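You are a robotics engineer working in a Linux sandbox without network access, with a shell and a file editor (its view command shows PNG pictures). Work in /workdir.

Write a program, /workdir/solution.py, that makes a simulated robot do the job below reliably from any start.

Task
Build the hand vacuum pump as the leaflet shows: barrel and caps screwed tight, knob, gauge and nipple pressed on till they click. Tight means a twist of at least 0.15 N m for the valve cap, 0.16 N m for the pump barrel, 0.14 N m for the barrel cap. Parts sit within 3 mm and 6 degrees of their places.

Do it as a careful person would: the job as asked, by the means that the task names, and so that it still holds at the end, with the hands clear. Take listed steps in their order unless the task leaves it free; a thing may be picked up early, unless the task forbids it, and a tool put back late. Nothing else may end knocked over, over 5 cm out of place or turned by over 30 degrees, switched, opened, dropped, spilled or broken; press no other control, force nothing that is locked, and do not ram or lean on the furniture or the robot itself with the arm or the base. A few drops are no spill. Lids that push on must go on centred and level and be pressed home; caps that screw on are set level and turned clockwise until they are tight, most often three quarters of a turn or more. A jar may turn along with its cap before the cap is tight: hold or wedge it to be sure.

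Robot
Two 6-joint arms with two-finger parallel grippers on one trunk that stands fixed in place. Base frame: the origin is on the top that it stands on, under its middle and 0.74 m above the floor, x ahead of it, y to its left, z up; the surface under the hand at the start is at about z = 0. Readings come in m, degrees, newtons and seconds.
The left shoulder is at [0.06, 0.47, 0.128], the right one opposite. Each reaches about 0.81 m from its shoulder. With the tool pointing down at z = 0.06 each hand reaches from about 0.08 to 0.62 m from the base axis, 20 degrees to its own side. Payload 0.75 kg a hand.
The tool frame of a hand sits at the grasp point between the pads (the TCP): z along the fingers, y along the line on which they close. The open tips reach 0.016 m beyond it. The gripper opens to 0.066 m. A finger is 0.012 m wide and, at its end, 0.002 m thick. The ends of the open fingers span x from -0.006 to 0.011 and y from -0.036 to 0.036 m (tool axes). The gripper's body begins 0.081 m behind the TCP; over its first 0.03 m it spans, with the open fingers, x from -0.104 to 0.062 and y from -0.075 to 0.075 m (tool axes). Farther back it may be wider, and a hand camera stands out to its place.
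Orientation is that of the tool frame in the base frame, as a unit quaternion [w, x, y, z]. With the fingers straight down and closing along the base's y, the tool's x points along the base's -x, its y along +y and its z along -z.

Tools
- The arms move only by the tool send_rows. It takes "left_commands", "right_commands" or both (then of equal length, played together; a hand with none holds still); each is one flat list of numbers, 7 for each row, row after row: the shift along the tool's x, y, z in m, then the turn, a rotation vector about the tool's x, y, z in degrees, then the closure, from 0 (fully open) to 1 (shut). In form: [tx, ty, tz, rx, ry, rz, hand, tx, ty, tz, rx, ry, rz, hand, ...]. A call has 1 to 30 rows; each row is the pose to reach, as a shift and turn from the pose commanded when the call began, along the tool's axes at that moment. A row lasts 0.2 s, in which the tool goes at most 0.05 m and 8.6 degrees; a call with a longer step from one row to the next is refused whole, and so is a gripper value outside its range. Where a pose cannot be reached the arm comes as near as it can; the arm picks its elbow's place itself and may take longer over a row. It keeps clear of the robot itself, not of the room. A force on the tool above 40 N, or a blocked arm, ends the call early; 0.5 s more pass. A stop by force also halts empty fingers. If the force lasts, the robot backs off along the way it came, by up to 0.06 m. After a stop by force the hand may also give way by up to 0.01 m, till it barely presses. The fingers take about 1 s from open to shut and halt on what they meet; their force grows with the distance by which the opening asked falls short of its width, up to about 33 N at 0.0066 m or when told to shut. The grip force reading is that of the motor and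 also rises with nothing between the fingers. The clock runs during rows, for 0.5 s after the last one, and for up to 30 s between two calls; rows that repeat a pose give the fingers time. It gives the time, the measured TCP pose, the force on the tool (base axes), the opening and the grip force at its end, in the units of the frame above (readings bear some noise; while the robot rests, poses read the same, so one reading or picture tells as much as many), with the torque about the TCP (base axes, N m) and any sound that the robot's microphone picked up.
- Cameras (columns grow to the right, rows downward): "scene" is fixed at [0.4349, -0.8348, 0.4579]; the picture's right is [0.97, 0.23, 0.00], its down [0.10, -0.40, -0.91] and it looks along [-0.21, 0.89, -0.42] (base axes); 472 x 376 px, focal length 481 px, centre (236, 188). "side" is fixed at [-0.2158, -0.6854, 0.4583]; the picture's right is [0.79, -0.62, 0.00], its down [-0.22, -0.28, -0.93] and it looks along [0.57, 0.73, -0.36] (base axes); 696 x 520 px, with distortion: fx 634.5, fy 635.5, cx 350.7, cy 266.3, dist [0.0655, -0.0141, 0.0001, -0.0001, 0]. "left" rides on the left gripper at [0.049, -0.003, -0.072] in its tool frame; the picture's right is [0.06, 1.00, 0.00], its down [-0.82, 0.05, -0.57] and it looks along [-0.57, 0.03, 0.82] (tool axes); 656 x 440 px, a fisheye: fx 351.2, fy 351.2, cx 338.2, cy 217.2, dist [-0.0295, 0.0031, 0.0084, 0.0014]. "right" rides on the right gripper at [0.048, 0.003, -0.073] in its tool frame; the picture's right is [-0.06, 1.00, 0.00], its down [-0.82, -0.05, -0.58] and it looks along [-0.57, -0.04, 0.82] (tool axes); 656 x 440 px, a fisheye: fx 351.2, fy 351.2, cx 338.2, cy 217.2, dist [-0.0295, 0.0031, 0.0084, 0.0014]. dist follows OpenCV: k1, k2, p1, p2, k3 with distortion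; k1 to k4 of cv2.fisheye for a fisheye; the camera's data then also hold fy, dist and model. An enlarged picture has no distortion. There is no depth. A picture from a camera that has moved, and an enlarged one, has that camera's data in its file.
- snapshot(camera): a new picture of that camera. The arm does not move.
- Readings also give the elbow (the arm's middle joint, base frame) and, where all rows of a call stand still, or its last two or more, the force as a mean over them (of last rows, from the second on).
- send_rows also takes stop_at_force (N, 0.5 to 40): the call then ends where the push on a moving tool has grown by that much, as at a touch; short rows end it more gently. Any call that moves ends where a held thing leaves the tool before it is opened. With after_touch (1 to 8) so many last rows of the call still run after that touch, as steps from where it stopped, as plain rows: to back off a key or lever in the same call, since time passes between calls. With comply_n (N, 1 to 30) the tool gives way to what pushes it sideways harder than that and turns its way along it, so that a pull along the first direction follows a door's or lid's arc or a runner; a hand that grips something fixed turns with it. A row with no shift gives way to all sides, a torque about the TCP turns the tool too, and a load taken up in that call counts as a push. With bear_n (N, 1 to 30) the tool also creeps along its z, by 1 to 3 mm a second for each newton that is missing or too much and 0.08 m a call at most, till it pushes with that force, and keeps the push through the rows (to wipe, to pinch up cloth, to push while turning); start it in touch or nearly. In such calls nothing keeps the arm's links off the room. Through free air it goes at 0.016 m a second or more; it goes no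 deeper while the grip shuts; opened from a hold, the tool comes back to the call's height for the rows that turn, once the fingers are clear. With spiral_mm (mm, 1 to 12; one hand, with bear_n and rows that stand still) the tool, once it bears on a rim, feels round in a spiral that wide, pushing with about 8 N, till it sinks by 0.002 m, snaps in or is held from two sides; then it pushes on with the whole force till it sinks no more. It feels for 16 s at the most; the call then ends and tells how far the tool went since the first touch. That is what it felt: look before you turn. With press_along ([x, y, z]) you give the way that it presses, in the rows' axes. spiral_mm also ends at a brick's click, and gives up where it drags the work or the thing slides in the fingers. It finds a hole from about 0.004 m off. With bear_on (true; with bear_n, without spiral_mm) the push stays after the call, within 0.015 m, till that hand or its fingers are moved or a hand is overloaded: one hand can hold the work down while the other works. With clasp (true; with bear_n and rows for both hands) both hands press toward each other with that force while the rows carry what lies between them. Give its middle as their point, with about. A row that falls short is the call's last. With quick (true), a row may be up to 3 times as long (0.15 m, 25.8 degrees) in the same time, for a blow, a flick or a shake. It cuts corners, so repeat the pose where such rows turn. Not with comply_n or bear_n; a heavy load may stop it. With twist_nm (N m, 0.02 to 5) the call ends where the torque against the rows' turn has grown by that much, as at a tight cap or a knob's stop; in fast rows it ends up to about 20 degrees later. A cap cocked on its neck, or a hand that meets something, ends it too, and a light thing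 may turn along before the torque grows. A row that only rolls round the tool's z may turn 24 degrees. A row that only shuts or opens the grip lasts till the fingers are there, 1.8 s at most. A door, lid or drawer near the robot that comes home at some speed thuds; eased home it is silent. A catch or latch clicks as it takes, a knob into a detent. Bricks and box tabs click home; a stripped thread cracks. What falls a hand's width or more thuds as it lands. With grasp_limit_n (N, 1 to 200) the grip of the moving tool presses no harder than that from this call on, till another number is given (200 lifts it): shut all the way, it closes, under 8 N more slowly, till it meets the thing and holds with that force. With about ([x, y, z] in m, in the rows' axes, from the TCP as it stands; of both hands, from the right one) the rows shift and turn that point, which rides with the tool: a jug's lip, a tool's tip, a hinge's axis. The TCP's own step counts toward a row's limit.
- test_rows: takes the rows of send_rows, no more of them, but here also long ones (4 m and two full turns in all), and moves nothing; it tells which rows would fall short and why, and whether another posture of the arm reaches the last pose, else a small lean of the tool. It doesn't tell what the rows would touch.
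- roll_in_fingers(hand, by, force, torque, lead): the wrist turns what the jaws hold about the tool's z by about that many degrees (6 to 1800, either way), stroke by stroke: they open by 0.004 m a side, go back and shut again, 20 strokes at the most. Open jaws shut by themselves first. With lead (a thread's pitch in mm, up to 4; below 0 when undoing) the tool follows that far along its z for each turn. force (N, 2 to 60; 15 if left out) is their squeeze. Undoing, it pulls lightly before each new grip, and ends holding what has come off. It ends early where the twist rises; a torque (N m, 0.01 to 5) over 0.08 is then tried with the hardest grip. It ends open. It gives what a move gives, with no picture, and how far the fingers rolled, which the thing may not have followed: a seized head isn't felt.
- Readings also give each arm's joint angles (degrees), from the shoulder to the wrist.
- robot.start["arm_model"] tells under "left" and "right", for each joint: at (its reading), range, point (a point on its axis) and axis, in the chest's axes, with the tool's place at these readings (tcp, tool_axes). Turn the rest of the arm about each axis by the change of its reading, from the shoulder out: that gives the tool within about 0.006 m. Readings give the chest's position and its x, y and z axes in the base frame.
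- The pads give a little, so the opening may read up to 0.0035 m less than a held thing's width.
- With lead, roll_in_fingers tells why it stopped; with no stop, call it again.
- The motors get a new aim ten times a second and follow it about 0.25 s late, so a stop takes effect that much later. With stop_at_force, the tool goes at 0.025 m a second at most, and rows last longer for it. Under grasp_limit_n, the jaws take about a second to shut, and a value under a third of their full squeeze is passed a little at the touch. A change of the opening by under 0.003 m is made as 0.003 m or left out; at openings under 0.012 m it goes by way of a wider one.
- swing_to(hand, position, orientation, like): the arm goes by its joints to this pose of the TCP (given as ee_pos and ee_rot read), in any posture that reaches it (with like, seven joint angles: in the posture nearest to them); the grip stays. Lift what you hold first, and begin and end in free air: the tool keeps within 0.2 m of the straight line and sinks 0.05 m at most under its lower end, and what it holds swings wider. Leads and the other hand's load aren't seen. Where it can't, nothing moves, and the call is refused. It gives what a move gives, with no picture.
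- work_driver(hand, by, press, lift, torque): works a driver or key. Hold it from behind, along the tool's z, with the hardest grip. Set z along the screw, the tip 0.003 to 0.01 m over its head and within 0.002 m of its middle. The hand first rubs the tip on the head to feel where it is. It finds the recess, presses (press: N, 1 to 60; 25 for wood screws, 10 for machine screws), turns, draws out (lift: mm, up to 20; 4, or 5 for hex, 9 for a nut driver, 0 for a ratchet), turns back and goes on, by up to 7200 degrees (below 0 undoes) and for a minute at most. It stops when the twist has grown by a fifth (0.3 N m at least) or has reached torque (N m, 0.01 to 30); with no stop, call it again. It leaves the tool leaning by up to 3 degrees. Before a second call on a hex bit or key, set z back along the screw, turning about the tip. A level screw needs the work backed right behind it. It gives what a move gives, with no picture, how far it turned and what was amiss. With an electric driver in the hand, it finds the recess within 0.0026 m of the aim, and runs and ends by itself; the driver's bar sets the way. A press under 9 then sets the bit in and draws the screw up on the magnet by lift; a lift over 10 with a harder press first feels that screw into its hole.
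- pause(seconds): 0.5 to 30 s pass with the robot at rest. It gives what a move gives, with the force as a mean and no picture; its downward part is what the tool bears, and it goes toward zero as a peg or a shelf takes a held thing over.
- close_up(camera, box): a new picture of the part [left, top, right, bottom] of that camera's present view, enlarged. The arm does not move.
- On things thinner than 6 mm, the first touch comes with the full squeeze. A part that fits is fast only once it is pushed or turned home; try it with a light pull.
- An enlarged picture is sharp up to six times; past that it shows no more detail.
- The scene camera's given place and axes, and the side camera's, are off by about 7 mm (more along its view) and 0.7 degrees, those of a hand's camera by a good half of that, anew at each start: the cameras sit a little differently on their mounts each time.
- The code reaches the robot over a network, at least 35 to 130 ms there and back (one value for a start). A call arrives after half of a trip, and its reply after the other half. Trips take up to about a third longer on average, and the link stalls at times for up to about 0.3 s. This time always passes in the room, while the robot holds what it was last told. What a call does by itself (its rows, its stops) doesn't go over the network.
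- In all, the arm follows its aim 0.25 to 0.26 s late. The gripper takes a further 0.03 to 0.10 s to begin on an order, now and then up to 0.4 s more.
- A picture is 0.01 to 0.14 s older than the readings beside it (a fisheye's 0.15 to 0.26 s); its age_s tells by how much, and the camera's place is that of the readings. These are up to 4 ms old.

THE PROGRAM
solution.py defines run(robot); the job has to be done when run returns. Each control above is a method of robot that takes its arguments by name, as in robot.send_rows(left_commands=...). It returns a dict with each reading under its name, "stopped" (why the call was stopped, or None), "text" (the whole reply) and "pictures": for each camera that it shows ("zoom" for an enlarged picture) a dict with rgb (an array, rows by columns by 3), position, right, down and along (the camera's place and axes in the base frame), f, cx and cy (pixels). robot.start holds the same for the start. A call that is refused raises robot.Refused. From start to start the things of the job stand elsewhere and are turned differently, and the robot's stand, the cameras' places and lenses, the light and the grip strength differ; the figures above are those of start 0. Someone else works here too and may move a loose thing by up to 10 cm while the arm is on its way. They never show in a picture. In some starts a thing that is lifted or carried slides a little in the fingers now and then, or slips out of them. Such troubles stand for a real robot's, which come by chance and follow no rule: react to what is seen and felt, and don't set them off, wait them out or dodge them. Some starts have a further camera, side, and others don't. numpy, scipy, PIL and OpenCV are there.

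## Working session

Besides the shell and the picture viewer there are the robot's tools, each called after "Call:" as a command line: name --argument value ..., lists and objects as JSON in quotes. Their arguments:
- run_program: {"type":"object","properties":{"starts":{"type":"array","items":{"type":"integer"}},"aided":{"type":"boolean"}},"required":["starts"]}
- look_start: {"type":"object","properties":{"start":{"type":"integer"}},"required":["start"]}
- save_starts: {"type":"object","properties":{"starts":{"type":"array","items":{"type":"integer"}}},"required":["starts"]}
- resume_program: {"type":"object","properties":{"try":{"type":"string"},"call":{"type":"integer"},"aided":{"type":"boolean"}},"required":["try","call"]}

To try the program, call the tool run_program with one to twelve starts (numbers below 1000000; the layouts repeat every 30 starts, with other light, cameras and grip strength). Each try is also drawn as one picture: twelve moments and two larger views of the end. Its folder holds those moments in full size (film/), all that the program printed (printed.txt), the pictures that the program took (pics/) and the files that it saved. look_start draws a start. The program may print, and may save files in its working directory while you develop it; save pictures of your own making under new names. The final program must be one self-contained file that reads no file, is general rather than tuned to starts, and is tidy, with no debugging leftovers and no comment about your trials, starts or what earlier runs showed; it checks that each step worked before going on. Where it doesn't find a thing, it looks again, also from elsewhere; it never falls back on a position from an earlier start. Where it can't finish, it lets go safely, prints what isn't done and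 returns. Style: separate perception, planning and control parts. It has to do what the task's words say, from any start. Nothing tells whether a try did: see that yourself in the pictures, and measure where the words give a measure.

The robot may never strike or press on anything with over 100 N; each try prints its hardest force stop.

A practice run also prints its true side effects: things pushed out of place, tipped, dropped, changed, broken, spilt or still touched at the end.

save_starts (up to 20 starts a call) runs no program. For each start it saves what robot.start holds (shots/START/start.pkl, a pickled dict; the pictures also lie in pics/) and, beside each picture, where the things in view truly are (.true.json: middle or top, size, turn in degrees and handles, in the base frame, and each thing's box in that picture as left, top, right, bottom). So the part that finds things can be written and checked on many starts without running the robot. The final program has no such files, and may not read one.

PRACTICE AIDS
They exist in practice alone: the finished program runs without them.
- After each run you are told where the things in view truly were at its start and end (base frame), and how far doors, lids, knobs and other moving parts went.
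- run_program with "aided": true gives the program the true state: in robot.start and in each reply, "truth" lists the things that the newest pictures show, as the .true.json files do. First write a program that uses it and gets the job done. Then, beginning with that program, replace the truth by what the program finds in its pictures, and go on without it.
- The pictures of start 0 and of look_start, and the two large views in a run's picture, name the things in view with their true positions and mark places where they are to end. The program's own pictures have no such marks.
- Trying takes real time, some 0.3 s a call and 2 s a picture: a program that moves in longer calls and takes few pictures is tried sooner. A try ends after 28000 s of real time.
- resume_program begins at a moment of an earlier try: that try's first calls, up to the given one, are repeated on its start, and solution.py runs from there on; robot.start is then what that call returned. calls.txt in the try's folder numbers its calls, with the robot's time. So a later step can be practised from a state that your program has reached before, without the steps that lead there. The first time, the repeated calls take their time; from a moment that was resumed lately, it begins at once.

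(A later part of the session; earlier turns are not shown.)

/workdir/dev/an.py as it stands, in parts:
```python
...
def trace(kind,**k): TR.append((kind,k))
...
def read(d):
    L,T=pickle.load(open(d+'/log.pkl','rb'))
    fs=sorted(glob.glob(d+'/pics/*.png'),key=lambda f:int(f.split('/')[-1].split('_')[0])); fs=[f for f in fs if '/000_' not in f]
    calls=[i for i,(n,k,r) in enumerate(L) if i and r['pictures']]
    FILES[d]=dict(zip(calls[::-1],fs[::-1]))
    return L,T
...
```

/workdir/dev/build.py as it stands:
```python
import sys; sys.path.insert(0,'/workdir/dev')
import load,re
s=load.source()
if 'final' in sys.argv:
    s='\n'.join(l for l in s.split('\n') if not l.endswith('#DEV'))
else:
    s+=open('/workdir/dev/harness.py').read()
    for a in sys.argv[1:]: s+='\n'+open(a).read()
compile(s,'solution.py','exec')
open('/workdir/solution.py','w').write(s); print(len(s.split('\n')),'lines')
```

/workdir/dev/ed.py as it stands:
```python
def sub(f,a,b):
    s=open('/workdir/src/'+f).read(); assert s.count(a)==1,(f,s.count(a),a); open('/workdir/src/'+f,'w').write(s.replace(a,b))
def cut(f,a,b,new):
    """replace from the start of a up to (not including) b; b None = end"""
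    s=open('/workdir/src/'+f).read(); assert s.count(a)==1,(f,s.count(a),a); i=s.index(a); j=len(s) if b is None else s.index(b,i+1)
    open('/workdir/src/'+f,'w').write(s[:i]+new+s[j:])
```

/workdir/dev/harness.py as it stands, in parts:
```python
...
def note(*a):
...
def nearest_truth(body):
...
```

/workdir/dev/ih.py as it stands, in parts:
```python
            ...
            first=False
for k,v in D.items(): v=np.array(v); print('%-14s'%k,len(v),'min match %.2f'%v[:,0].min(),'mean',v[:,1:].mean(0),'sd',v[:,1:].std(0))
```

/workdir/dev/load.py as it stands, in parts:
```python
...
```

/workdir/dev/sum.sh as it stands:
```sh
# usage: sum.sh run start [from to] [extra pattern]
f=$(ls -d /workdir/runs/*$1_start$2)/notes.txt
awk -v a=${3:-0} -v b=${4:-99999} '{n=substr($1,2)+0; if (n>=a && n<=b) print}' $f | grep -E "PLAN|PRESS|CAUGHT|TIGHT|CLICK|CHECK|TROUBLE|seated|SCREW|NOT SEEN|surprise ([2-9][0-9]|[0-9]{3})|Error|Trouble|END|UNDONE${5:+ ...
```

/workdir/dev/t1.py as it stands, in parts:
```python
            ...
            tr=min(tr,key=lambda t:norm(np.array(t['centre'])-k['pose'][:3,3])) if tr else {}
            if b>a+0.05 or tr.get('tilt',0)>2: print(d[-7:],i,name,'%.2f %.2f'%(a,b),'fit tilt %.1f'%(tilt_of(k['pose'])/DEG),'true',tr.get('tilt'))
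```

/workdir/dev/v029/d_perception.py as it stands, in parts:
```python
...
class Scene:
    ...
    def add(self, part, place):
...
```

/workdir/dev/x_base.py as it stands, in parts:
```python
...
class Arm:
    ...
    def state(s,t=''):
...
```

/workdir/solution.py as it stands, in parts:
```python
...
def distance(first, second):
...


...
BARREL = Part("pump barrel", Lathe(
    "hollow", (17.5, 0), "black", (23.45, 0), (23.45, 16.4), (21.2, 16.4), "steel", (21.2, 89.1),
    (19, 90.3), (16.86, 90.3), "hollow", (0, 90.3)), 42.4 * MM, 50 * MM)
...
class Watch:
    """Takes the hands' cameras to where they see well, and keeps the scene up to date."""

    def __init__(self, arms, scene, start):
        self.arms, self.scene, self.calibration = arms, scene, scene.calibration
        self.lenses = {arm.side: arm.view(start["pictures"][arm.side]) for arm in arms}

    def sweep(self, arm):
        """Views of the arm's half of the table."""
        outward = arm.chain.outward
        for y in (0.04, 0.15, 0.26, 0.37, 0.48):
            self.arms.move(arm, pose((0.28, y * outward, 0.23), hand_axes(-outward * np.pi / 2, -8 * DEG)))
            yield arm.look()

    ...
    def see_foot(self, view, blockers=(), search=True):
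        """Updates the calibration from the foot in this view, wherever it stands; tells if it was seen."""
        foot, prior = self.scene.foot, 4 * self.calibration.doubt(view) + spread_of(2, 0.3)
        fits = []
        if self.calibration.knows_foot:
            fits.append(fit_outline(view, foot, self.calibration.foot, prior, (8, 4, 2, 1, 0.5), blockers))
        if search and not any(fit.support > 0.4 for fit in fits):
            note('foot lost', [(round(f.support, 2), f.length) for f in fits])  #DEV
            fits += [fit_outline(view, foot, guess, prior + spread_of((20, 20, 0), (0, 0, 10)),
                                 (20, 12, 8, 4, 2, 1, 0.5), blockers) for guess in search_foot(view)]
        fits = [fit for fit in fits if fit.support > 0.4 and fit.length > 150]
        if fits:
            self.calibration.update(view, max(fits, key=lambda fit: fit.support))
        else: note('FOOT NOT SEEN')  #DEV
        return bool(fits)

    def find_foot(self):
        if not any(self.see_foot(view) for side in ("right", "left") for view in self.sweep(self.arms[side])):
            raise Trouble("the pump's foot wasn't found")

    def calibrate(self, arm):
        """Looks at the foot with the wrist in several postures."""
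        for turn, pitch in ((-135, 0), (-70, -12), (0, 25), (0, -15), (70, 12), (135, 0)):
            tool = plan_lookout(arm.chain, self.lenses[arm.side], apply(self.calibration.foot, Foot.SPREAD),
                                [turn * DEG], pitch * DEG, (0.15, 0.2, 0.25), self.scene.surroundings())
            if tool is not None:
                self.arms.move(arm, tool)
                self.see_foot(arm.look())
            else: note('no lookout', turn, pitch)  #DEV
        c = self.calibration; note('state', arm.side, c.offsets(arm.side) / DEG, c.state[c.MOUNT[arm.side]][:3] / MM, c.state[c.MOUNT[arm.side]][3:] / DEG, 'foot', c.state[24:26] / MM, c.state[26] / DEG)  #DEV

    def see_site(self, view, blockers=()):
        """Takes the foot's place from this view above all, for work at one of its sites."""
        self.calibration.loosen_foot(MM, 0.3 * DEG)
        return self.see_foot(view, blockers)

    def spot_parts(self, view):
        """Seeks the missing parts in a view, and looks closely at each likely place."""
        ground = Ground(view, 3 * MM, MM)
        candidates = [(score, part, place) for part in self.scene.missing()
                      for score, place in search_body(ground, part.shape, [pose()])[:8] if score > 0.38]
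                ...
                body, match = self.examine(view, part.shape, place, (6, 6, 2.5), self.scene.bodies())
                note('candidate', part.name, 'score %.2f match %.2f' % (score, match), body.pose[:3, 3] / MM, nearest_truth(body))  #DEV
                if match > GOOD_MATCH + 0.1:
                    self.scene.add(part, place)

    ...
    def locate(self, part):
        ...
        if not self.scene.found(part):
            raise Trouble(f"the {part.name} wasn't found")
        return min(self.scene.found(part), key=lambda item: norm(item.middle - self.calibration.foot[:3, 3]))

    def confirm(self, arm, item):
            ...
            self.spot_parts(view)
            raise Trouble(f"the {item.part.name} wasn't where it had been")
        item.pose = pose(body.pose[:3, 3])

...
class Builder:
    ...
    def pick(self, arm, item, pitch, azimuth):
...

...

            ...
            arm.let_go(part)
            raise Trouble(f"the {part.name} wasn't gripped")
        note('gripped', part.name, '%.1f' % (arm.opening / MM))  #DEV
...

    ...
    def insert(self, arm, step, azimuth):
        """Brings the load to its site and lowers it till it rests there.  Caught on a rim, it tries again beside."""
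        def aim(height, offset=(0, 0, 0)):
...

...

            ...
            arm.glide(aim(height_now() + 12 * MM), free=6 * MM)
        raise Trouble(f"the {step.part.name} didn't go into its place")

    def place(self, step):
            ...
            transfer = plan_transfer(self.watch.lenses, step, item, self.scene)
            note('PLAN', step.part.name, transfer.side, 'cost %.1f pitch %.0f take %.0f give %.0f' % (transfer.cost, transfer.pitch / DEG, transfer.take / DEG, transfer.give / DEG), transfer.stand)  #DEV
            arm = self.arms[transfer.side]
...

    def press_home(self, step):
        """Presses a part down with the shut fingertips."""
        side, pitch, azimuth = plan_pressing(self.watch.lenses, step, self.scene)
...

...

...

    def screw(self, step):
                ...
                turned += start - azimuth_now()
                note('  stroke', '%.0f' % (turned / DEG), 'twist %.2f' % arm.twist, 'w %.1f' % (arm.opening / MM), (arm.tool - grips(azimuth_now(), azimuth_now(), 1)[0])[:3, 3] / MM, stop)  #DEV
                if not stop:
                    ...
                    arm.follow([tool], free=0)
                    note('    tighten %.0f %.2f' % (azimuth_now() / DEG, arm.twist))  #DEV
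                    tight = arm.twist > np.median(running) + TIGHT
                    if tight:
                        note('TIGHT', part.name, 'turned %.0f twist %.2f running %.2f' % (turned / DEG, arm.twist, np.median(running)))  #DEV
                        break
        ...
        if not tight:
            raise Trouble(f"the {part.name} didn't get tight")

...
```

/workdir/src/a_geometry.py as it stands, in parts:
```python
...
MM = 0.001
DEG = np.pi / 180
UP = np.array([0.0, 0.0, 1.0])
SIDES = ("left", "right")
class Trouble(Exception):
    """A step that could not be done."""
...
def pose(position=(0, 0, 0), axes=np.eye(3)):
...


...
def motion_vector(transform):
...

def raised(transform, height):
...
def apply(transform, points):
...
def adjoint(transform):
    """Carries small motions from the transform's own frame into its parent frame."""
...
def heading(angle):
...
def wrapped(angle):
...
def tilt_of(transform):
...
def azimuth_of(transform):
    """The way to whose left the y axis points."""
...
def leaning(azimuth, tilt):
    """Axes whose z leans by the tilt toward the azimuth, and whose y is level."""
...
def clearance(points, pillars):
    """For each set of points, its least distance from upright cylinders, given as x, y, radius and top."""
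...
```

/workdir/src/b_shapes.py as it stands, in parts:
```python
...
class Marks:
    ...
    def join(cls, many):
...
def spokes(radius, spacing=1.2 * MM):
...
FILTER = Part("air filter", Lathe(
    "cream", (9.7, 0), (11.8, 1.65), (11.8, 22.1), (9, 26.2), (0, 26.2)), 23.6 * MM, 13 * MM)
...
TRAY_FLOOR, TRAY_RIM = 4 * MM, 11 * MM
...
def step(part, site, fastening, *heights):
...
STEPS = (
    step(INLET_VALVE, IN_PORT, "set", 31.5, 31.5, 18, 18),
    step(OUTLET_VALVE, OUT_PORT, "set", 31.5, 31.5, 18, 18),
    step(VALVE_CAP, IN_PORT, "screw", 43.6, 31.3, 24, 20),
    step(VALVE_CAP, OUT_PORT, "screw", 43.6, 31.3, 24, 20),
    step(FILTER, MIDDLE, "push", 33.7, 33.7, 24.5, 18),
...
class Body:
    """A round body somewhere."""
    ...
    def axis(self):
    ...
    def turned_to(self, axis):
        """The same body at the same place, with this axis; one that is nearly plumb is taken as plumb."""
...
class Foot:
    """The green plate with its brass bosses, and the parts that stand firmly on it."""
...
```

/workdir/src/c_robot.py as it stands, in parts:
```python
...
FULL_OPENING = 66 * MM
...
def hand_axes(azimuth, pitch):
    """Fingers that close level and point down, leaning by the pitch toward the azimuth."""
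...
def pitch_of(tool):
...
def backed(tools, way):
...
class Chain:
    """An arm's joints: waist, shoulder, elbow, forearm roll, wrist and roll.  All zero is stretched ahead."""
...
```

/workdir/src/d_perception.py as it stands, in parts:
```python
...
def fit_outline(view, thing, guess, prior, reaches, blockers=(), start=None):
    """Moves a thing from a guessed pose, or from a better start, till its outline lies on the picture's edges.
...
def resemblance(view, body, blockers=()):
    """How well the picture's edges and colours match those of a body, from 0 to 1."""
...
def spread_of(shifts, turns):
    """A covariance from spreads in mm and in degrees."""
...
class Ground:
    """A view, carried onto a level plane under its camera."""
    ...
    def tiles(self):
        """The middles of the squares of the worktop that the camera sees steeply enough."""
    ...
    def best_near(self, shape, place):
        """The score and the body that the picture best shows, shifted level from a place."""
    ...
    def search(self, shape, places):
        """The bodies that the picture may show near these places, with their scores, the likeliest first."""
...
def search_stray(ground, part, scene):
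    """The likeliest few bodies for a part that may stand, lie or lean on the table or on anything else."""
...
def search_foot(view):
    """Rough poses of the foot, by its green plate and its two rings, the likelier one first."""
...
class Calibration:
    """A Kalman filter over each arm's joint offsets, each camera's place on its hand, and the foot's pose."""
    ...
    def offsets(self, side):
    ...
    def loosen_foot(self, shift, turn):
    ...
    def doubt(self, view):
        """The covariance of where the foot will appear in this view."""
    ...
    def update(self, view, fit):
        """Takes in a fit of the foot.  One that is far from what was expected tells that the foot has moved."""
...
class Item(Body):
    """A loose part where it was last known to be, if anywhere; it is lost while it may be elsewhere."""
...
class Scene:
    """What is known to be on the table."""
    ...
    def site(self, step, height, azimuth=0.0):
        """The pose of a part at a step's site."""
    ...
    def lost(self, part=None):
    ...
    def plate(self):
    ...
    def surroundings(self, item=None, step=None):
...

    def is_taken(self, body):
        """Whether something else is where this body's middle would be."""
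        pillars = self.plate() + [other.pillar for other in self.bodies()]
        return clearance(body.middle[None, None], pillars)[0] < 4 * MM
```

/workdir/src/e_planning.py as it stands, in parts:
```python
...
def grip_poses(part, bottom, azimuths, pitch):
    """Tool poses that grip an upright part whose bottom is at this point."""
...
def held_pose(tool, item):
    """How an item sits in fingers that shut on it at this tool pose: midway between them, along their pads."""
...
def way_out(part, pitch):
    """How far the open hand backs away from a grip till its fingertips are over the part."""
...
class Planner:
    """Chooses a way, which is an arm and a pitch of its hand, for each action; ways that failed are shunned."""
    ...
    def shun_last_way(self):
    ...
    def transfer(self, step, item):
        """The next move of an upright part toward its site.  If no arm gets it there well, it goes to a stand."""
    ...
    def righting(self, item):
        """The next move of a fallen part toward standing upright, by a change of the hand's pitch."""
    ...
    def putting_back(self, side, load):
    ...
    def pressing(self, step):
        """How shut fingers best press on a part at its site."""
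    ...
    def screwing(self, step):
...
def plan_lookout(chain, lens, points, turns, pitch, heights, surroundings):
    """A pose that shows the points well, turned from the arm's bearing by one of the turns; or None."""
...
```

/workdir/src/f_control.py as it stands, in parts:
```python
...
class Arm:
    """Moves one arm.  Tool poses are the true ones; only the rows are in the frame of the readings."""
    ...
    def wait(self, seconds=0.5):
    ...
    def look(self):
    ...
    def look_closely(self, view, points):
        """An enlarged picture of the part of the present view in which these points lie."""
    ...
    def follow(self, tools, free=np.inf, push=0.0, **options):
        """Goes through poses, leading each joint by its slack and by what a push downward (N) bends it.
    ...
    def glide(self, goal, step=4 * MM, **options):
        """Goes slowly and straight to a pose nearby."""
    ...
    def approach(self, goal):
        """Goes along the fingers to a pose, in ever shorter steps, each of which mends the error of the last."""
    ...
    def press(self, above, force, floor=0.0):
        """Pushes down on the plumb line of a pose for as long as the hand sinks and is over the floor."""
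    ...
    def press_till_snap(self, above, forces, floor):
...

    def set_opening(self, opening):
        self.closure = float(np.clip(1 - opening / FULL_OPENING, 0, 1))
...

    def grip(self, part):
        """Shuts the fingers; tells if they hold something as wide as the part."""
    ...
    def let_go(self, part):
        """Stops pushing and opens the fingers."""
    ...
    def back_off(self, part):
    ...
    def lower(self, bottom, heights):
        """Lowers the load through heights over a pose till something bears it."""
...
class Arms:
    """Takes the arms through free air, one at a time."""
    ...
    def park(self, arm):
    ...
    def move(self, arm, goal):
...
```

```bash
cd /workdir/dev; cat > /tmp/edit1.py <<'EOF'
from ed import *
cut('d_perception.py', '    def is_taken(self, body):', None, '''    def is_taken(self, body):
        """Whether something else is where this body's middle would be."""
        pillars = self.plate() + [other.pillar for other in self.bodies()]
        return clearance(body.middle[None, None], pillars)[0] < 4 * MM

    def air_under(self, body):
        """How far a body is over the trays' rims and over whatever stands under it."""
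        x, y, radius, _ = body.pillar
        pillars = self.surroundings().pillars
        under = norm(pillars[:, :2] - (x, y), axis=1) < pillars[:, 2] + radius
        return body.lowest - pillars[under, 3].max(initial=TRAY_RIM)

    def drop(self, part, place):
        """Takes in a part that has left the fingers: it is lost, somewhere near what lies under it."""
        fall = max(0, self.air_under(Body(part.shape, place)))
        self.items.append(Item(part.shape, raised(place, -fall), part, lost=True))

    def fitted(self, step):
        """The body that sits unfastened at a step's site, if any.  A part lost right there is taken to sit there."""
        for item in self.lost(step.part):
            if item.pose is not None and norm((item.pose - self.site(step, 0))[:2, 3]) < 25 * MM:
                self.items.remove(item)
                height = np.clip(item.lowest, step.rest, step.clear)
                self.foot.loose_bodies.append(Body(item.shape, pose(step.site + UP * height)))
                break
        return next((body for body in self.foot.loose_bodies if body.shape is step.part.shape), None)

    def unfit(self, step, place=None):
        """The part at a step's site is loose again: in a known place, or else lost."""
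        body = self.fitted(step)
        self.foot.loose_bodies.remove(body)
        self.items.append(Item(body.shape, self.calibration.foot @ body.pose if place is None else place,
                               step.part, lost=place is None))

    def settle(self, step):
        """The part at a step's site is home."""
        body = self.fitted(step)
        body.pose[2, 3] = step.home
        if step.fastening != "set":
            self.foot.loose_bodies.remove(body)
            self.foot.bodies.append(body)
''')
EOF
python3 /tmp/edit1.py
cat > /workdir/src/g_job.py <<'EOF'
# ======================================================================================
# Looking about
# ======================================================================================

FAIR_MATCH, GOOD_MATCH, SURE_MATCH = 0.5, 0.63, 0.75


class Watch:
    """Takes the hands' cameras to where they see well, and keeps the scene up to date."""

    def __init__(self, arms, scene, start):
        self.arms, self.scene, self.calibration = arms, scene, scene.calibration
        self.lenses = {arm.side: arm.view(start["pictures"][arm.side]) for arm in arms}

    def look_from(self, arm, tool):
        self.arms.move(arm, tool)
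        if arm.closure > 0 and not arm.load:
            arm.set_opening(FULL_OPENING)
        return arm.look()

    def sweep(self, arm):
        """Views of the arm's half of the table."""
        outward = arm.chain.outward
        for y in (0.04, 0.15, 0.26, 0.37, 0.48):
            yield self.look_from(arm, pose((0.28, y * outward, 0.23), hand_axes(-outward * np.pi / 2, -8 * DEG)))

    def lookouts(self, points):
        """Views of some points from several sides, each by the nearer arm if it can."""
        middle = points.mean(0)
        for turn in np.array([0, 80, -80]) * DEG:
            for arm in sorted(self.arms, key=lambda arm: norm(middle - arm.chain.shoulder)):
                tool = plan_lookout(arm.chain, self.lenses[arm.side], points, [turn], -8 * DEG,
                                    middle[2] + np.array([0.11, 0.15, 0.2]), self.scene.surroundings())
                if tool is not None:
                    yield self.look_from(arm, tool)
                    break

    def views_around(self, place, reach):
        """Views of what lies within reach of a place, if there is one, and then of the whole table."""
        if place is not None:
            yield from self.lookouts(place[:3, 3] * [1, 1, 0] + 0.01 * UP + spokes(reach, reach) * reach)
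        for side in reversed(SIDES):
            yield from self.sweep(self.arms[side])

    def measure(self, view, shape, guess, shifts, blockers):
        """Fits a round body near a guessed pose, give or take the level shifts (mm), in the view and then in an
        enlarged picture.  It changes its tilt only if that matches clearly better.  Gives the body and its match."""
        model, yaw = Body(shape, pose()), 0.01 + 10 * np.sin(tilt_of(guess))
        level = adjoint(inv(guess) @ pose(Body(shape, guess).middle, leaning(azimuth_of(guess), 0)))
        priors = [level @ spread_of(shifts, (tilt, tilt, yaw)) @ level.T for tilt in (0.25, 6)]
        roughs = [fit_outline(view, model, guess, prior, (5, 3.5, 2.2, 1.5), blockers) for prior in priors]
        if not roughs[0].length:
            return Body(shape, guess), 0.0
        close = self.arms[view.side].look_closely(view, np.vstack([Body(shape, rough.pose).hull() for rough in roughs]))
        bodies = [Body(shape, fit_outline(close, model, guess, prior, (2, 1.2, 0.7, 0.5), blockers, rough.pose).pose)
                  for prior, rough in zip(priors, roughs)]
        matches = [resemblance(close, body, blockers) for body in bodies]
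        best = int(matches[1] > matches[0] + 0.15)
        trace('examine', view=close, pose=bodies[best].pose, guess=guess, shifts=shifts, radius=shape.radius, height=shape.height, match=matches)  #DEV
        return bodies[best], matches[best]

    def examine(self, view, shape, guesses, shifts, blockers=(), enough=SURE_MATCH):
        """The best measure near any of the guesses; a later one has to match clearly better."""
        best, best_match = self.measure(view, shape, guesses[0], shifts, blockers)
        for guess in guesses[1:]:
            if best_match < enough:
                body, match = self.measure(view, shape, guess, shifts, blockers)
                note('    other guess %.2f against %.2f' % (match, best_match), (body.middle - best.middle) / MM)  #DEV
                if match > best_match + 0.07:
                    best, best_match = body, match
        return best, best_match

    def see_foot(self, view):
        """Updates the calibration from the foot in this view, wherever it stands; tells if it was seen."""
        foot, prior = self.scene.foot, 4 * self.calibration.doubt(view) + spread_of(2, 0.3)
        load, fits = self.arms[view.side].load, []
        blockers = [Body(load.shape, view.tool @ load.pose)] if load else []

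        def good_fits():
            return [fit for fit in fits if fit.support > 0.33 and fit.length > 150]

        if self.calibration.knows_foot:
            fits.append(fit_outline(view, foot, self.calibration.foot, prior, (8, 4, 2, 1, 0.5), blockers))
        if not good_fits():
            note('foot lost', [(round(f.support, 2), f.length) for f in fits])  #DEV
            fits += [fit_outline(view, foot, guess, prior + spread_of((20, 20, 0), (0, 0, 10)),
                                 (20, 12, 8, 4, 2, 1, 0.5), blockers) for guess in search_foot(view)]
        if good_fits():
            self.calibration.update(view, max(good_fits(), key=lambda fit: fit.support))
        else: note('FOOT NOT SEEN')  #DEV
        return bool(good_fits())

    def find_foot(self):
        place = self.calibration.foot if self.calibration.knows_foot else None
        if not any(map(self.see_foot, self.views_around(place, 0.12))):
            raise Trouble("the pump's foot wasn't found")

    def see_site(self, view):
        """Takes the foot's place from this view above all, for work at one of its sites."""
        before = apply(self.calibration.foot, Foot.SPREAD)
        self.calibration.loosen_foot(MM, 0.3 * DEG)
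        if not self.see_foot(view):
            self.find_foot()
            raise Trouble("the pump's foot was out of sight")
        if norm(apply(self.calibration.foot, Foot.SPREAD) - before, axis=1).max() > 15 * MM:
            raise Trouble("the pump's foot had moved")

    def see_load(self, view):
        """Measures how the load sits in the fingers, in which it may have slid down."""
        load = self.arms[view.side].load
        guesses = [raised(view.tool @ load.pose, -slide) for slide in np.array([0, 6, 12]) * MM]
        body, match = self.examine(view, load.shape, guesses, (2.5, 1, 2.5))
        change = motion_vector(inv(view.tool @ load.pose) @ body.pose); note('in hand', load.part.name, 'match %.2f' % match, change[:3] / MM, change[3:5] / DEG)  #DEV
        if match > FAIR_MATCH:
            load.pose = inv(view.tool) @ body.pose

    def calibrate(self, arm):
        """Looks at the foot with the wrist in several postures."""
        for turn, pitch in ((-135, 0), (-70, -12), (0, 25), (0, -15), (70, 12), (135, 0)):
            tool = plan_lookout(arm.chain, self.lenses[arm.side], apply(self.calibration.foot, Foot.SPREAD),
                                [turn * DEG], pitch * DEG, (0.15, 0.2, 0.25), self.scene.surroundings())
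            if tool is not None:
                self.see_foot(self.look_from(arm, tool))
            else: note('no lookout', turn, pitch)  #DEV
        c = self.calibration; note('state', arm.side, c.offsets(arm.side) / DEG, c.state[c.MOUNT[arm.side]][:3] / MM, c.state[c.MOUNT[arm.side]][3:] / DEG, 'foot', c.state[24:26] / MM, c.state[26] / DEG)  #DEV

    def spot_standing(self, view):
        """Seeks all lost parts upright beside the foot, and looks closely at each likely place."""
        ground = Ground(view, TRAY_FLOOR, MM)
        places = [pose(tile) for tile in ground.tiles()]
        candidates = [(score, part, body) for part in dict.fromkeys(item.part for item in self.scene.lost())
                      for score, body in ground.search(part.shape, places)[:8]]
        for score, part, body in sorted(candidates, key=lambda candidate: -candidate[0]):
            if self.scene.lost(part) and not self.scene.is_taken(body) and self.scene.air_under(body) > -TRAY_RIM:
                _, match = self.examine(view, part.shape, [body.pose], (6, 6, 2.5), self.scene.bodies())
                note('candidate', part.name, 'score %.2f match %.2f' % (score, match), body.pose[:3, 3] / MM, nearest_truth(body))  #DEV
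                if match > GOOD_MATCH:
                    item = self.scene.lost(part)[0]
                    item.pose, item.lost = body.pose, False

    def spot_stray(self, view, item):
        """Seeks a lost item however it stands or lies; tells if it was found."""
        found = []
        for body in search_stray(Ground(view, TRAY_FLOOR, MM), item.part, self.scene):
            axes = sorted([body.axis, -body.axis], key=lambda axis: -axis[2])
            body, match = self.examine(view, item.shape, [body.turned_to(axis).pose for axis in axes], (6, 6, 5),
                                       self.scene.bodies(), enough=1)
            note('stray', item.part.name, 'match %.2f' % match, body.middle / MM, body.axis, self.scene.is_taken(body), nearest_truth(body))  #DEV
            if match > GOOD_MATCH and not self.scene.is_taken(body):
                found.append((match, body))
        if found:
            _, body = max(found, key=lambda entry: entry[0])
            item.pose, item.lost = body.turned_to(body.axis).pose, False
        return bool(found)

    def survey(self):
        """Finds the foot, calibrates both arms on it, and takes stock of the parts."""
        self.find_foot()
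        for side in reversed(SIDES):
            self.calibrate(self.arms[side])
            for view in self.sweep(self.arms[side]):
                self.spot_standing(view)
                if not self.scene.lost():
                    break
        self.scene.stands = [item.pose[:3, 3] for item in self.scene.found()]
        self.scene.front = max([stand[0] + 0.03 for stand in self.scene.stands], default=self.scene.front)

    def locate(self, part):
        """The part of this kind that is nearest to the foot.  One that has gone astray is sought first."""
        for item in self.scene.lost(part):
            if item.pose is not None or not self.scene.found(part):
                if not any(self.spot_stray(view, item) for view in self.views_around(item.pose, 0.09)):
                    raise Trouble(f"the {part.name} wasn't found")
        return min(self.scene.found(part), key=lambda item: norm(item.middle - self.calibration.foot[:3, 3]))

    def confirm(self, arm, item):
        """Measures anew where an item is; it has to be about where it was."""
        view, before = arm.look(), Body(item.shape, item.pose)
        _, body = Ground(view, item.lowest, MM).best_near(item.shape, item.pose)
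        body, match = self.examine(view, item.shape, [body.pose], (6, 6, 2.5), self.scene.bodies(item))
        note('confirm', item.part.name, 'match %.2f' % match, (body.pose - item.pose)[:3, 3] / MM, body.pose[:3, 3] / MM, 'tilt %.1f' % (tilt_of(body.pose) / DEG), nearest_truth(body))  #DEV
        item.lost = match < FAIR_MATCH
        if not item.lost:
            item.pose = body.turned_to(body.axis).pose
        if item.lost or norm(item.middle - before.middle) > 15 * MM or item.axis @ before.axis < np.cos(14 * DEG):
            raise Trouble(f"the {item.part.name} wasn't where it had been")

    def inspect(self, step, expected, limit):
        """Tells if a part is seen to sit level at its site, lower than the limit.  If it isn't even past the
        site's rim, it counts as a loose part again."""
        fitted, askew, entered = self.scene.fitted(step), None, False
        heights = [expected, *(at for at in np.arange(step.home, step.rim + MM, 6 * MM) if abs(at - expected) > 3 * MM)]
        around = step if step.fastening in ("screw", "click") else None
        hull = Body(fitted.shape, self.scene.site(step, expected)).hull()
        for view in itertools.chain([self.arms.active.look()], self.lookouts(hull)):
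            self.see_foot(view)
            blockers = [body for body in self.scene.bodies(step=around) if body.shape is not fitted.shape]
            body, match = self.examine(view, fitted.shape, [self.scene.site(step, at) for at in heights],
                                       (1.5, 1.5, 3), blockers)
            *aside, height = (body.pose - self.scene.site(step, 0))[:3, 3]
            note('CHECK', step.part.name, 'match %.2f' % match, np.array([*aside, height - expected]) / MM, 'tilt %.1f' % (tilt_of(body.pose) / DEG), nearest_truth(body))  #DEV
            if match > FAIR_MATCH and body.upright and norm(aside) < 4 * MM and height < step.entered:
                fitted.pose[2, 3], entered = height, True
                if height < limit:
                    return True
            elif match > GOOD_MATCH:
                askew = body.turned_to(body.axis).pose
        if not entered:
            self.scene.unfit(step, askew)
        return False


# ======================================================================================
# The job
# ======================================================================================

ATTEMPTS = 6                    # at each step
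HOME = 2.5 * MM                 # how much too high a part that is home may seem
LEAD = 2 * MM / (360 * DEG)     # of the threads
TIGHT = 0.26                    # N m beyond the twist with which a thread runs
PECKS = np.vstack([np.zeros((2, 3)), heading(np.array([0, 180, 90, 270]) * DEG) * 1.5 * MM,
                   heading(np.array([45, 225, 135, 315]) * DEG) * 2.8 * MM])


class Builder:
    """Carries out the leaflet's steps."""

    def __init__(self, robot):
        self.scene = Scene(Calibration({side: Chain(robot.start, side) for side in SIDES}))
        self.arms = Arms(robot, self.scene)
        self.watch = Watch(self.arms, self.scene, robot.start)
        self.planner = Planner(self.scene, self.watch.lenses)

    @property
    def clicked(self):
        return any(arm.heard_snap for arm in self.arms)

    def pick(self, arm, item, grip):
        part, relative, away = item.part, inv(item.pose) @ grip, way_out(item.part, pitch_of(grip))
        arm.set_opening(part.opening)
        self.arms.move(arm, backed(grip, away + 30 * MM))
        self.watch.confirm(arm, item)
        arm.glide(backed(item.pose @ relative, away + 10 * MM))
        self.watch.confirm(arm, item)
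        arm.approach(item.pose @ relative)
        if not arm.grip(part):
            item.lost = True
            arm.let_go(part)
            arm.back_off(part)
            raise Trouble(f"the {part.name} wasn't gripped")
        note('gripped', part.name, '%.1f' % (arm.opening / MM))  #DEV
        self.scene.items.remove(item)
        arm.load = Item(part.shape, held_pose(arm.tool, item), part)
        arm.glide(raised(arm.tool, 21 * MM + max(0, -self.scene.air_under(item))))

    def release(self, arm):
        """Opens the fingers and backs away from the part; where that settles has yet to be seen."""
        part = arm.load.part
        self.scene.drop(part, arm.tool @ arm.load.pose)
        arm.let_go(part)
        arm.back_off(part)

    def set_down(self, arm, place):
        self.arms.move(arm, backed(raised(place, 8 * MM) @ inv(arm.load.pose), 30 * MM))
        self.watch.see_load(arm.look())
        arm.lower(place, np.array([12, 5, 0, -4, -8]) * MM)
        self.release(arm)
        item = self.scene.items[-1]
        if item.upright:
            item.pose, item.lost = item.turned_to(UP).pose, False

    def take_bearings(self, arm):
        view = arm.look()
        self.watch.see_site(view)
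        self.watch.see_load(view)

    def insert(self, arm, step, azimuth):
        """Brings the load to its site and lowers it till it rests there.  Caught on a rim, it tries again beside."""
        def aim(height, offset=(0, 0, 0)):
            return pose(offset) @ self.scene.site(step, height, azimuth) @ inv(arm.load.pose)

        def height_now():
            return (arm.tool @ arm.load.pose)[2, 3]

        stations = sorted({*np.arange(step.rest - 2 * MM, step.rim, 7 * MM), step.clear + 2 * MM, step.clear + 5 * MM,
                           *np.arange(step.rim + 2 * MM, step.clear, 7 * MM)}, reverse=True)
        self.arms.move(arm, backed(aim(step.clear + 8 * MM), 30 * MM))
        self.take_bearings(arm)
        arm.glide(aim(step.clear + 10 * MM))
        for attempt, offset in enumerate(PECKS):
            self.take_bearings(arm)
            arm.lower(pose(offset) @ self.scene.site(step, 0, azimuth), [at for at in stations if at < height_now() - MM])
            note('lowered', step.part.name, '%.1f' % (height_now() / MM), 'rest', step.rest / MM)  #DEV
            for force in range(4, 29 if step.fastening == "push" else 9, 4):
                if force > 4 + 2 * attempt and height_now() > step.rim - 2 * MM:
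                    break
                arm.press(aim(0, offset), force, aim(step.rest + MM)[2, 3])
                if height_now() < min(step.rest + 3 * MM, step.entered):
                    break
            if height_now() < step.entered:
                note('seated', step.part.name, '%.1f' % (height_now() / MM), 'rest', step.rest / MM, 'attempt', attempt, 'force', force)  #DEV
                return
            note('CAUGHT', step.part.name, '%.1f' % (height_now() / MM), 'rim', step.rim / MM, 'attempt', attempt, 'force', force)  #DEV
            arm.glide(aim(height_now() + 12 * MM), free=6 * MM)
        raise Trouble(f"the {step.part.name} didn't go into its place")

    def seat(self, step):
        """Sets a part at its site: by way of a stand if it has fallen over, or is out of the fitting arm's reach."""
        for _ in range(5):
            if self.scene.fitted(step) and (self.clicked or self.watch.inspect(step, step.rest, step.entered)):
                return
            item = self.watch.locate(step.part)
            plan = self.planner.transfer(step, item) if item.upright else self.planner.righting(item)
            note('PLAN', step.part.name, plan.way[0], 'cost %.1f pitch %.0f take %.0f' % (plan.cost, plan.way[1] / DEG, azimuth_of(plan.grip) / DEG), 'give %.0f' % (plan.azimuth / DEG) if plan.release is None else 'release %s tilt %.0f' % (plan.release[:3, 3] / MM, tilt_of(plan.release) / DEG))  #DEV
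            arm = self.arms[plan.way[0]]
            self.pick(arm, item, plan.grip)
            if plan.release is not None:
                self.set_down(arm, plan.release)
                continue
            self.insert(arm, step, plan.azimuth)
            if step.fastening == "click":
                arm.press_till_snap(arm.tool, range(8, 25, 4), arm.tool[2, 3] - 6 * MM)
                note('CLICK', step.part.name, arm.heard_snap)  #DEV
            self.release(arm)
        raise Trouble(f"the {step.part.name} didn't stay in its place")

    def press_home(self, step):
        """Presses a part down with the shut fingertips."""
        plan, top = self.planner.pressing(step), step.part.top
        note('PRESS', step.part.name, plan.way[0], plan.way[1] / DEG, plan.azimuth / DEG)  #DEV
        arm, height = self.arms[plan.way[0]], max(step.rest, self.scene.fitted(step).pose[2, 3])

        def touch(at):
            return grip_poses(top, self.scene.site(step, at)[:3, 3], plan.azimuth, plan.way[1])[0]

        arm.set_opening(top.opening)
        self.arms.move(arm, backed(touch(height), 30 * MM))
        self.watch.see_site(arm.look())
        arm.set_opening(0)
        arm.approach(backed(touch(height), 8 * MM))
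        arm.glide(touch(height + 3 * MM), free=0)
        forces = (4, 10, 17, 24) if step.part is FILTER else (4, 10, 17, 24, 30)
        arm.press_till_snap(touch(height), forces, touch(step.home - 6 * MM)[2, 3])
        arm.glide(raised(arm.tool, 3 * MM), free=0)
        arm.glide(backed(arm.tool, 30 * MM))
        arm.set_opening(step.part.opening)

    def screw(self, step):
        """Turns a part clockwise, stroke by stroke, till the twist rises well beyond that of its running thread."""
        plan = self.planner.screwing(step)
        (side, pitch), part, turned = plan.way, step.part, 0.0
        note('SCREW', side, 'cost %.1f' % plan.cost, np.array([pitch, plan.first, plan.last, plan.entry]) / DEG)  #DEV
        arm = self.arms[side]

        def grips(first, last, spacing, lead=0.0):
            azimuths = np.linspace(first, last, int(abs(last - first) / spacing) + 2)[1:]
            heights = np.maximum(step.home, step.rest - LEAD * turned - lead * (first - azimuths))
            return list(grip_poses(part, self.scene.site(step, 0)[:3, 3] + heights[:, None] * UP, azimuths, pitch))

        def azimuth_now():
            middle = (plan.first + plan.last) / 2
            return middle + wrapped(azimuth_of(arm.tool) - middle)

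        arm.set_opening(part.opening)
        self.arms.move(arm, backed(grips(plan.entry, plan.entry, 1)[0], way_out(part, pitch) + 25 * MM))
        self.watch.see_site(arm.look())
        arm.approach(grips(plan.entry, plan.entry, 1)[0])
        swing, stroke = (20 * DEG, 10 * DEG) if pitch == 0 else (8 * DEG, 8 * DEG)
        tight, running = False, [0.14]
        while not tight and turned < 6.5 * 360 * DEG:
            arm.follow(grips(azimuth_now(), plan.first, swing))
            if not arm.grip(part):
                break
            while not tight and azimuth_now() > plan.last + 8 * DEG:
                start = azimuth_now()
                stop = arm.follow(grips(start, plan.last, stroke, LEAD), free=0, twist_nm=0.12)
                turned += start - azimuth_now()
                note('  stroke', '%.0f' % (turned / DEG), 'twist %.2f' % arm.twist, 'w %.1f' % (arm.opening / MM), (arm.tool - grips(azimuth_now(), azimuth_now(), 1)[0])[:3, 3] / MM, stop)  #DEV
                if not stop:
                    running.append(arm.twist)
                    break
                for tool in grips(azimuth_now(), max(plan.last - 4 * DEG, azimuth_now() - 30 * DEG), 3 * DEG):
                    arm.follow([tool], free=0)
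                    note('    tighten %.0f %.2f' % (azimuth_now() / DEG, arm.twist))  #DEV
                    tight = arm.twist > np.median(running) + TIGHT
                    if tight:
                        note('TIGHT', part.name, 'turned %.0f twist %.2f running %.2f' % (turned / DEG, arm.twist, np.median(running)))  #DEV
                        break
            arm.set_opening(part.opening)
        arm.set_opening(part.opening)
        arm.follow(grips(azimuth_now(), plan.entry, swing))
        arm.back_off(part)
        if not tight:
            raise Trouble(f"the {part.name} didn't get tight")

    def fasten(self, step):
        """Takes a seated part home, unless it is there already."""
        lies_home = step.rest == step.home and self.scene.fitted(step).pose[2, 3] < step.home + HOME
        if step.fastening == "set" or lies_home or self.clicked:
            return
        (self.screw if step.fastening == "screw" else self.press_home)(step)
        if not (self.clicked if step.fastening == "click" else self.watch.inspect(step, step.home, step.home + HOME)):
            raise Trouble(f"the {step.part.name} didn't go home")

    def assemble(self, step, after_trouble):
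        """Does a step.  After trouble, a loose part that it is to cover may need to be set right first."""
        earlier = [other for other in STEPS[:STEPS.index(step)] if other.site is step.site]
        if after_trouble and earlier and earlier[-1].fastening == "set" and not self.scene.fitted(step):
            self.assemble(earlier[-1], False)
        self.seat(step)
        self.fasten(step)
        self.scene.settle(step)

    def free_hands(self):
        """Puts down what the hands hold, or notes that it has fallen, and opens them."""
        for arm in self.arms:
            if arm.load:
                arm.wait()
                if arm.is_empty:
                    self.scene.drop(arm.load.part, arm.tool @ arm.load.pose)
                    arm.load = None
                else:
                    self.set_down(arm, self.planner.putting_back(arm.side, arm.load))
            if arm.closure == 1:
                arm.set_opening(min(FULL_OPENING, arm.opening + 20 * MM))

    def persist(self, action):
        """Tries an action, which is told whether there has been trouble, till it works."""
        self.planner.failures.clear()
        for arm in self.arms:
            arm.heard_snap = False
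        for attempt in range(ATTEMPTS):
            try:
                self.free_hands()
                return action(attempt > 0)
            except Trouble as trouble:
                note('TROUBLE', trouble)  #DEV
                self.planner.shun_last_way()
                if attempt == ATTEMPTS - 1:
                    raise

    def withdraw(self):
        for arm in self.arms:
            self.arms.park(arm)


def run(robot):
    builder, undone = Builder(robot), list(STEPS)
    try:
        builder.persist(lambda _: builder.watch.survey())
        while undone:
            builder.persist(functools.partial(builder.assemble, undone[0]))
            undone.pop(0)
    except Trouble as trouble:
        print(f"Stopped, since {trouble}.  Not done: " + ", ".join(step.part.name for step in undone) + ".")
    try:
        builder.persist(lambda _: builder.withdraw())
    except Trouble as trouble:
        print(f"The hands aren't clear, since {trouble}.")
EOF
cd /workdir; python3 dev/build.py; ls -d runs/*030*; cat dev/s1.py dev/an.py
```

```text
1993 lines
runs/030_start101
runs/030_start91
runs/030_start93
runs/030_start95
runs/030_start97
runs/030_start99
from an import *
import time
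PARTS={s.part.name:s.part for s in STEPS}
def stances(part):
    return [part.shape.resting(np.zeros(3), az, t) for az,t in [(0,0),(0,np.pi)]+[(a,part.lying) for a in np.arange(0,360,15)*DEG]]
for d in rundir(30)[:int(sys.argv[1])]:
    L,T=read(d)
    for n,(kind,i,k) in enumerate(T):
        if kind=='drop' and k['truth']['tilt']>3:
            v=mkview(d,k['view']); part=PARTS[k['name']]; t0=time.time()
            g=Ground(v,3*MM,MM); t1=time.time(); c=search_body(g,part.shape,stances(part)); t2=time.time()
            tr=np.array(k['truth']['centre'])
            err=[norm((Body(part.shape,p).middle-tr)[:2]) for s,p in c]
            good=[j for j,e in enumerate(err) if e<0.022]
            bad=[j for j,e in enumerate(err) if e>0.04]
            print(d[-3:],i,k['name'],k['truth']['tilt'],'n',len(c),'%.1f %.1f s'%(t1-t0,t2-t1),'true rank',good[:1],'%.2f tilt %.0f err %.0f'%(c[good[0]][0],tilt_of(c[good[0]][1])/DEG,err[good[0]]/MM) if good else '', 'false %.2f'%c[bad[0]][0])
import sys; sys.path.insert(0,'/workdir/dev')
import load,pickle,glob,cv2
TR=[]
def trace(kind,**k): TR.append((kind,k))
load.load(globals())
cv2.setLogLevel(0)
def rundir(n,start=None): return sorted(glob.glob(f'/workdir/runs/{int(n):03d}_start{start if start is not None else "*"}'))
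FILES={}
def read(d):
    L,T=pickle.load(open(d+'/log.pkl','rb'))
    fs=sorted(glob.glob(d+'/pics/*.png'),key=lambda f:int(f.split('/')[-1].split('_')[0])); fs=[f for f in fs if '/000_' not in f]
    calls=[i for i,(n,k,r) in enumerate(L) if i and r['pictures']]
    FILES[d]=dict(zip(calls[::-1],fs[::-1]))
    return L,T
def mkview(d,v):
    V=View.__new__(View); V.__dict__.update(v); f=FILES[d][v['call']] if v['call'] else f"{d}/pics/000_{v['side']}.png"
    V.rgb=cv2.imread(f)[:,:,::-1].astype(np.float32); return V
def truths(L,i=None):
    out={}
    for n,k,r in (L if i is None else L[i:i+1]):
        for t in r.get('truth',[]) or []: out[(t['name'],tuple(t['centre']))]=t
    return list(out.values())
def bgr(v,g=1): return ((v.rgb[:,:,::-1]/255)**g*255).astype(np.uint8).copy()
def drawfit(v,k,scale=1,im=None):
    if im is None: im=cv2.resize(bgr(v),None,fx=scale,fy=scale,interpolation=cv2.INTER_AREA if scale<1 else cv2.INTER_CUBIC)
    for p,a in zip(k['pixels'],k['trust']): cv2.circle(im,tuple(np.round((p+.5)*scale-.5).astype(int).tolist()),1,(0,255,0) if a>.5 else (255,0,255),-1)
    return im
def sheet(ims,cols,name='a',size=None):
    if size: ims=[cv2.resize(i,size,interpolation=cv2.INTER_AREA) for i in ims]
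    h=max(i.shape[0] for i in ims); w=max(i.shape[1] for i in ims); ims=[cv2.copyMakeBorder(i,0,h-i.shape[0],0,w-i.shape[1],0) for i in ims]
    ims+=[ims[0]*0]*(-len(ims)%cols); cv2.imwrite(f'/workdir/dev/img/{name}.png',np.vstack([np.hstack(ims[k:k+cols]) for k in range(0,len(ims),cols)]))
def label(im,t): cv2.putText(im,str(t),(4,14),0,.45,(0,0,0),3); cv2.putText(im,str(t),(4,14),0,.45,(0,255,255),1); return imTraceback (most recent call last):
  File "/tmp/edit1.py", line 1, in <module>
    from ed import *
ModuleNotFoundError: No module named 'ed'
```

```bash
cd /workdir/dev; PYTHONPATH=. python3 /tmp/edit1.py; cat > /tmp/edit2.py <<'EOF'
from ed import *
G='g_job.py'
sub('d_perception.py','''        self.items.append(Item(part.shape, raised(place, -fall), part, lost=True))
''','''        self.items.append(Item(part.shape, raised(place, -fall), part, lost=True))
        return self.items[-1]
''')
sub(G,'''            if self.scene.lost(part) and not self.scene.is_taken(body) and self.scene.air_under(body) > -TRAY_RIM:''','''            if self.scene.lost(part) and self.scene.air_under(body) > -TRAY_RIM:''')
cut(G,'    def release(self, arm):','    def take_bearings','''    def release(self, arm):
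        """Opens the fingers and backs away.  Gives the item, which is lost till it is seen to have settled."""
        part, place = arm.load.part, arm.tool @ arm.load.pose
        arm.let_go(part)
        item = self.scene.drop(part, place)
        arm.back_off(part)
        return item

    def set_down(self, arm, place):
        self.arms.move(arm, backed(raised(place, 8 * MM) @ inv(arm.load.pose), 30 * MM))
        self.watch.see_load(arm.look())
        arm.lower(place, np.array([12, 5, 0, -4, -8]) * MM)
        item = self.release(arm)
        if item.upright:
            item.pose, item.lost = item.turned_to(UP).pose, False

''')
sub(G,'''        forces = (4, 10, 17, 24) if step.part is FILTER else (4, 10, 17, 24, 30)
        arm.press_till_snap(touch(height), forces, touch''','''        arm.press_till_snap(touch(height), (4, 10, 17, 24, 30), touch''')
cut(G,'''        """Does a step.  After trouble''','        self.seat(step)\n','''        """Does a step.  After trouble with the barrel, the loose spring under it may have been knocked off."""
        if after_trouble and step.part is BARREL and not self.scene.fitted(step):
            self.assemble(STEPS[STEPS.index(step) - 1], False)
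''')
cut(G,'''        tight, running = False, [0.14]''','''        if not tight:
            raise Trouble(f"the {part.name} didn't get tight")''','''        gripped, tight, running = True, False, [0.14]
        while gripped and not tight and turned < 6.5 * 360 * DEG:
            arm.follow(grips(azimuth_now(), plan.first, swing))
            gripped = arm.grip(part)
            while gripped and not tight and azimuth_now() > plan.last + 8 * DEG:
                start = azimuth_now()
                stop = arm.follow(grips(start, plan.last, stroke, LEAD), free=0, twist_nm=0.12)
                turned += start - azimuth_now()
                note('  stroke', '%.0f' % (turned / DEG), 'twist %.2f' % arm.twist, 'w %.1f' % (arm.opening / MM), (arm.tool - grips(azimuth_now(), azimuth_now(), 1)[0])[:3, 3] / MM, stop)  #DEV
                if not stop:
                    running.append(arm.twist)
                    break
                tight = arm.turn_till(np.median(running) + TIGHT,
                                      grips(azimuth_now(), max(plan.last - 4 * DEG, azimuth_now() - 30 * DEG), 3 * DEG))
                if tight: note('TIGHT', part.name, 'turned %.0f twist %.2f running %.2f' % (turned / DEG, arm.twist, np.median(running)))  #DEV
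            arm.set_opening(part.opening)
        arm.follow(grips(azimuth_now(), plan.entry, swing))
        arm.back_off(part)
''')
sub('f_control.py','''    def set_opening(self, opening):''','''    def turn_till(self, twist, tools):
        """Goes through poses one by one; tells if the twist against the turn passed this on the way."""
        for tool in tools:
            self.follow([tool], free=0)
            note('    tighten %.0f %.2f' % (azimuth_of(self.tool) / DEG, self.twist))  #DEV
            if self.twist > twist:
                return True
        return False

    def set_opening(self, opening):''')
EOF
PYTHONPATH=. python3 /tmp/edit2.py
cat > slip.py <<'EOF'
# emulates slips out of the fingers during carries
SLIP_RATE = 0.3
_send, _RNG, _DONE = Arm.send, [], set()
def _send2(self, commands, **options):
    if not _RNG: _RNG.append(np.random.default_rng(int(abs(sum(self.robot.start['left_ee_pos'])) * 1e4) + SLIP_SEED))
    rng = _RNG[0]
    if self.load and len(commands) > 7 and distance(commands[0], commands[-1]) > 0.06 and id(self.load) not in _DONE:
        _DONE.add(id(self.load)); _KEEP.append(self.load)
        if (self.load.part.name, len(self.scene_ref.foot.bodies)) not in _DONE and rng.random() < SLIP_RATE:
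            _DONE.add((self.load.part.name, len(self.scene_ref.foot.bodies)))
            k = rng.integers(1, len(commands) + 1)
            _send(self, commands[:k])
            load, self.load = self.load, None
            note('SLIP', load.part.name, k, len(commands), (self.tool @ load.pose)[:3, 3] / MM)
            self.closure = float(np.clip(1 - (self.opening + 6 * MM) / FULL_OPENING, 0, 1)); _send(self, [self.command])
            self.closure = 1.0; _send(self, [self.command])
            self.load = load
            raise Trouble('slipped (emulated)')
    return _send(self, commands, **options)
_KEEP, SLIP_SEED = [], 0
Arm.send = _send2
_arms_init = Arms.__init__
def _arms_init2(self, robot, scene):
    _arms_init(self, robot, scene)
    for arm in self: arm.scene_ref = scene
Arms.__init__ = _arms_init2
EOF
sed -i 's/PLAN|PRESS/SLIP|PLAN|PRESS/' sum.sh
cd /workdir; python3 dev/build.py; cat > /tmp/undef.py <<'EOF'
import ast,builtins,sys
src=open('/workdir/solution.py').read(); t=ast.parse(src)
defined=set(dir(builtins))
for n in ast.walk(t):
    if isinstance(n,(ast.FunctionDef,ast.ClassDef)): defined.add(n.name)
    elif isinstance(n,ast.Name) and isinstance(n.ctx,ast.Store): defined.add(n.id)
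    elif isinstance(n,ast.arg): defined.add(n.arg)
    elif isinstance(n,(ast.Import,ast.ImportFrom)):
        for a in n.names: defined.add((a.asname or a.name).split('.')[0])
    elif isinstance(n,ast.ExceptHandler) and n.name: defined.add(n.name)
used={n.id for n in ast.walk(t) if isinstance(n,ast.Name) and isinstance(n.ctx,ast.Load)}
attrs={n.attr for n in ast.walk(t) if isinstance(n,ast.Attribute)}
print('undefined',used-defined)
print('unused',[n.name for n in ast.walk(t) if isinstance(n,(ast.FunctionDef,ast.ClassDef)) and n.name not in used|attrs and not n.name.startswith('__')])
print('unused names',sorted({n.id for n in ast.walk(t) if isinstance(n,ast.Name) and isinstance(n.ctx,ast.Store)}-used-attrs))
EOF
cp /tmp/undef.py dev/undef.py; python3 dev/undef.py
```

```text
2032 lines
undefined set()
unused ['truth']
unused names ['_']
```

```bash
cd /workdir; python3 dev/build.py dev/slip.py
```

```text
2059 lines
```

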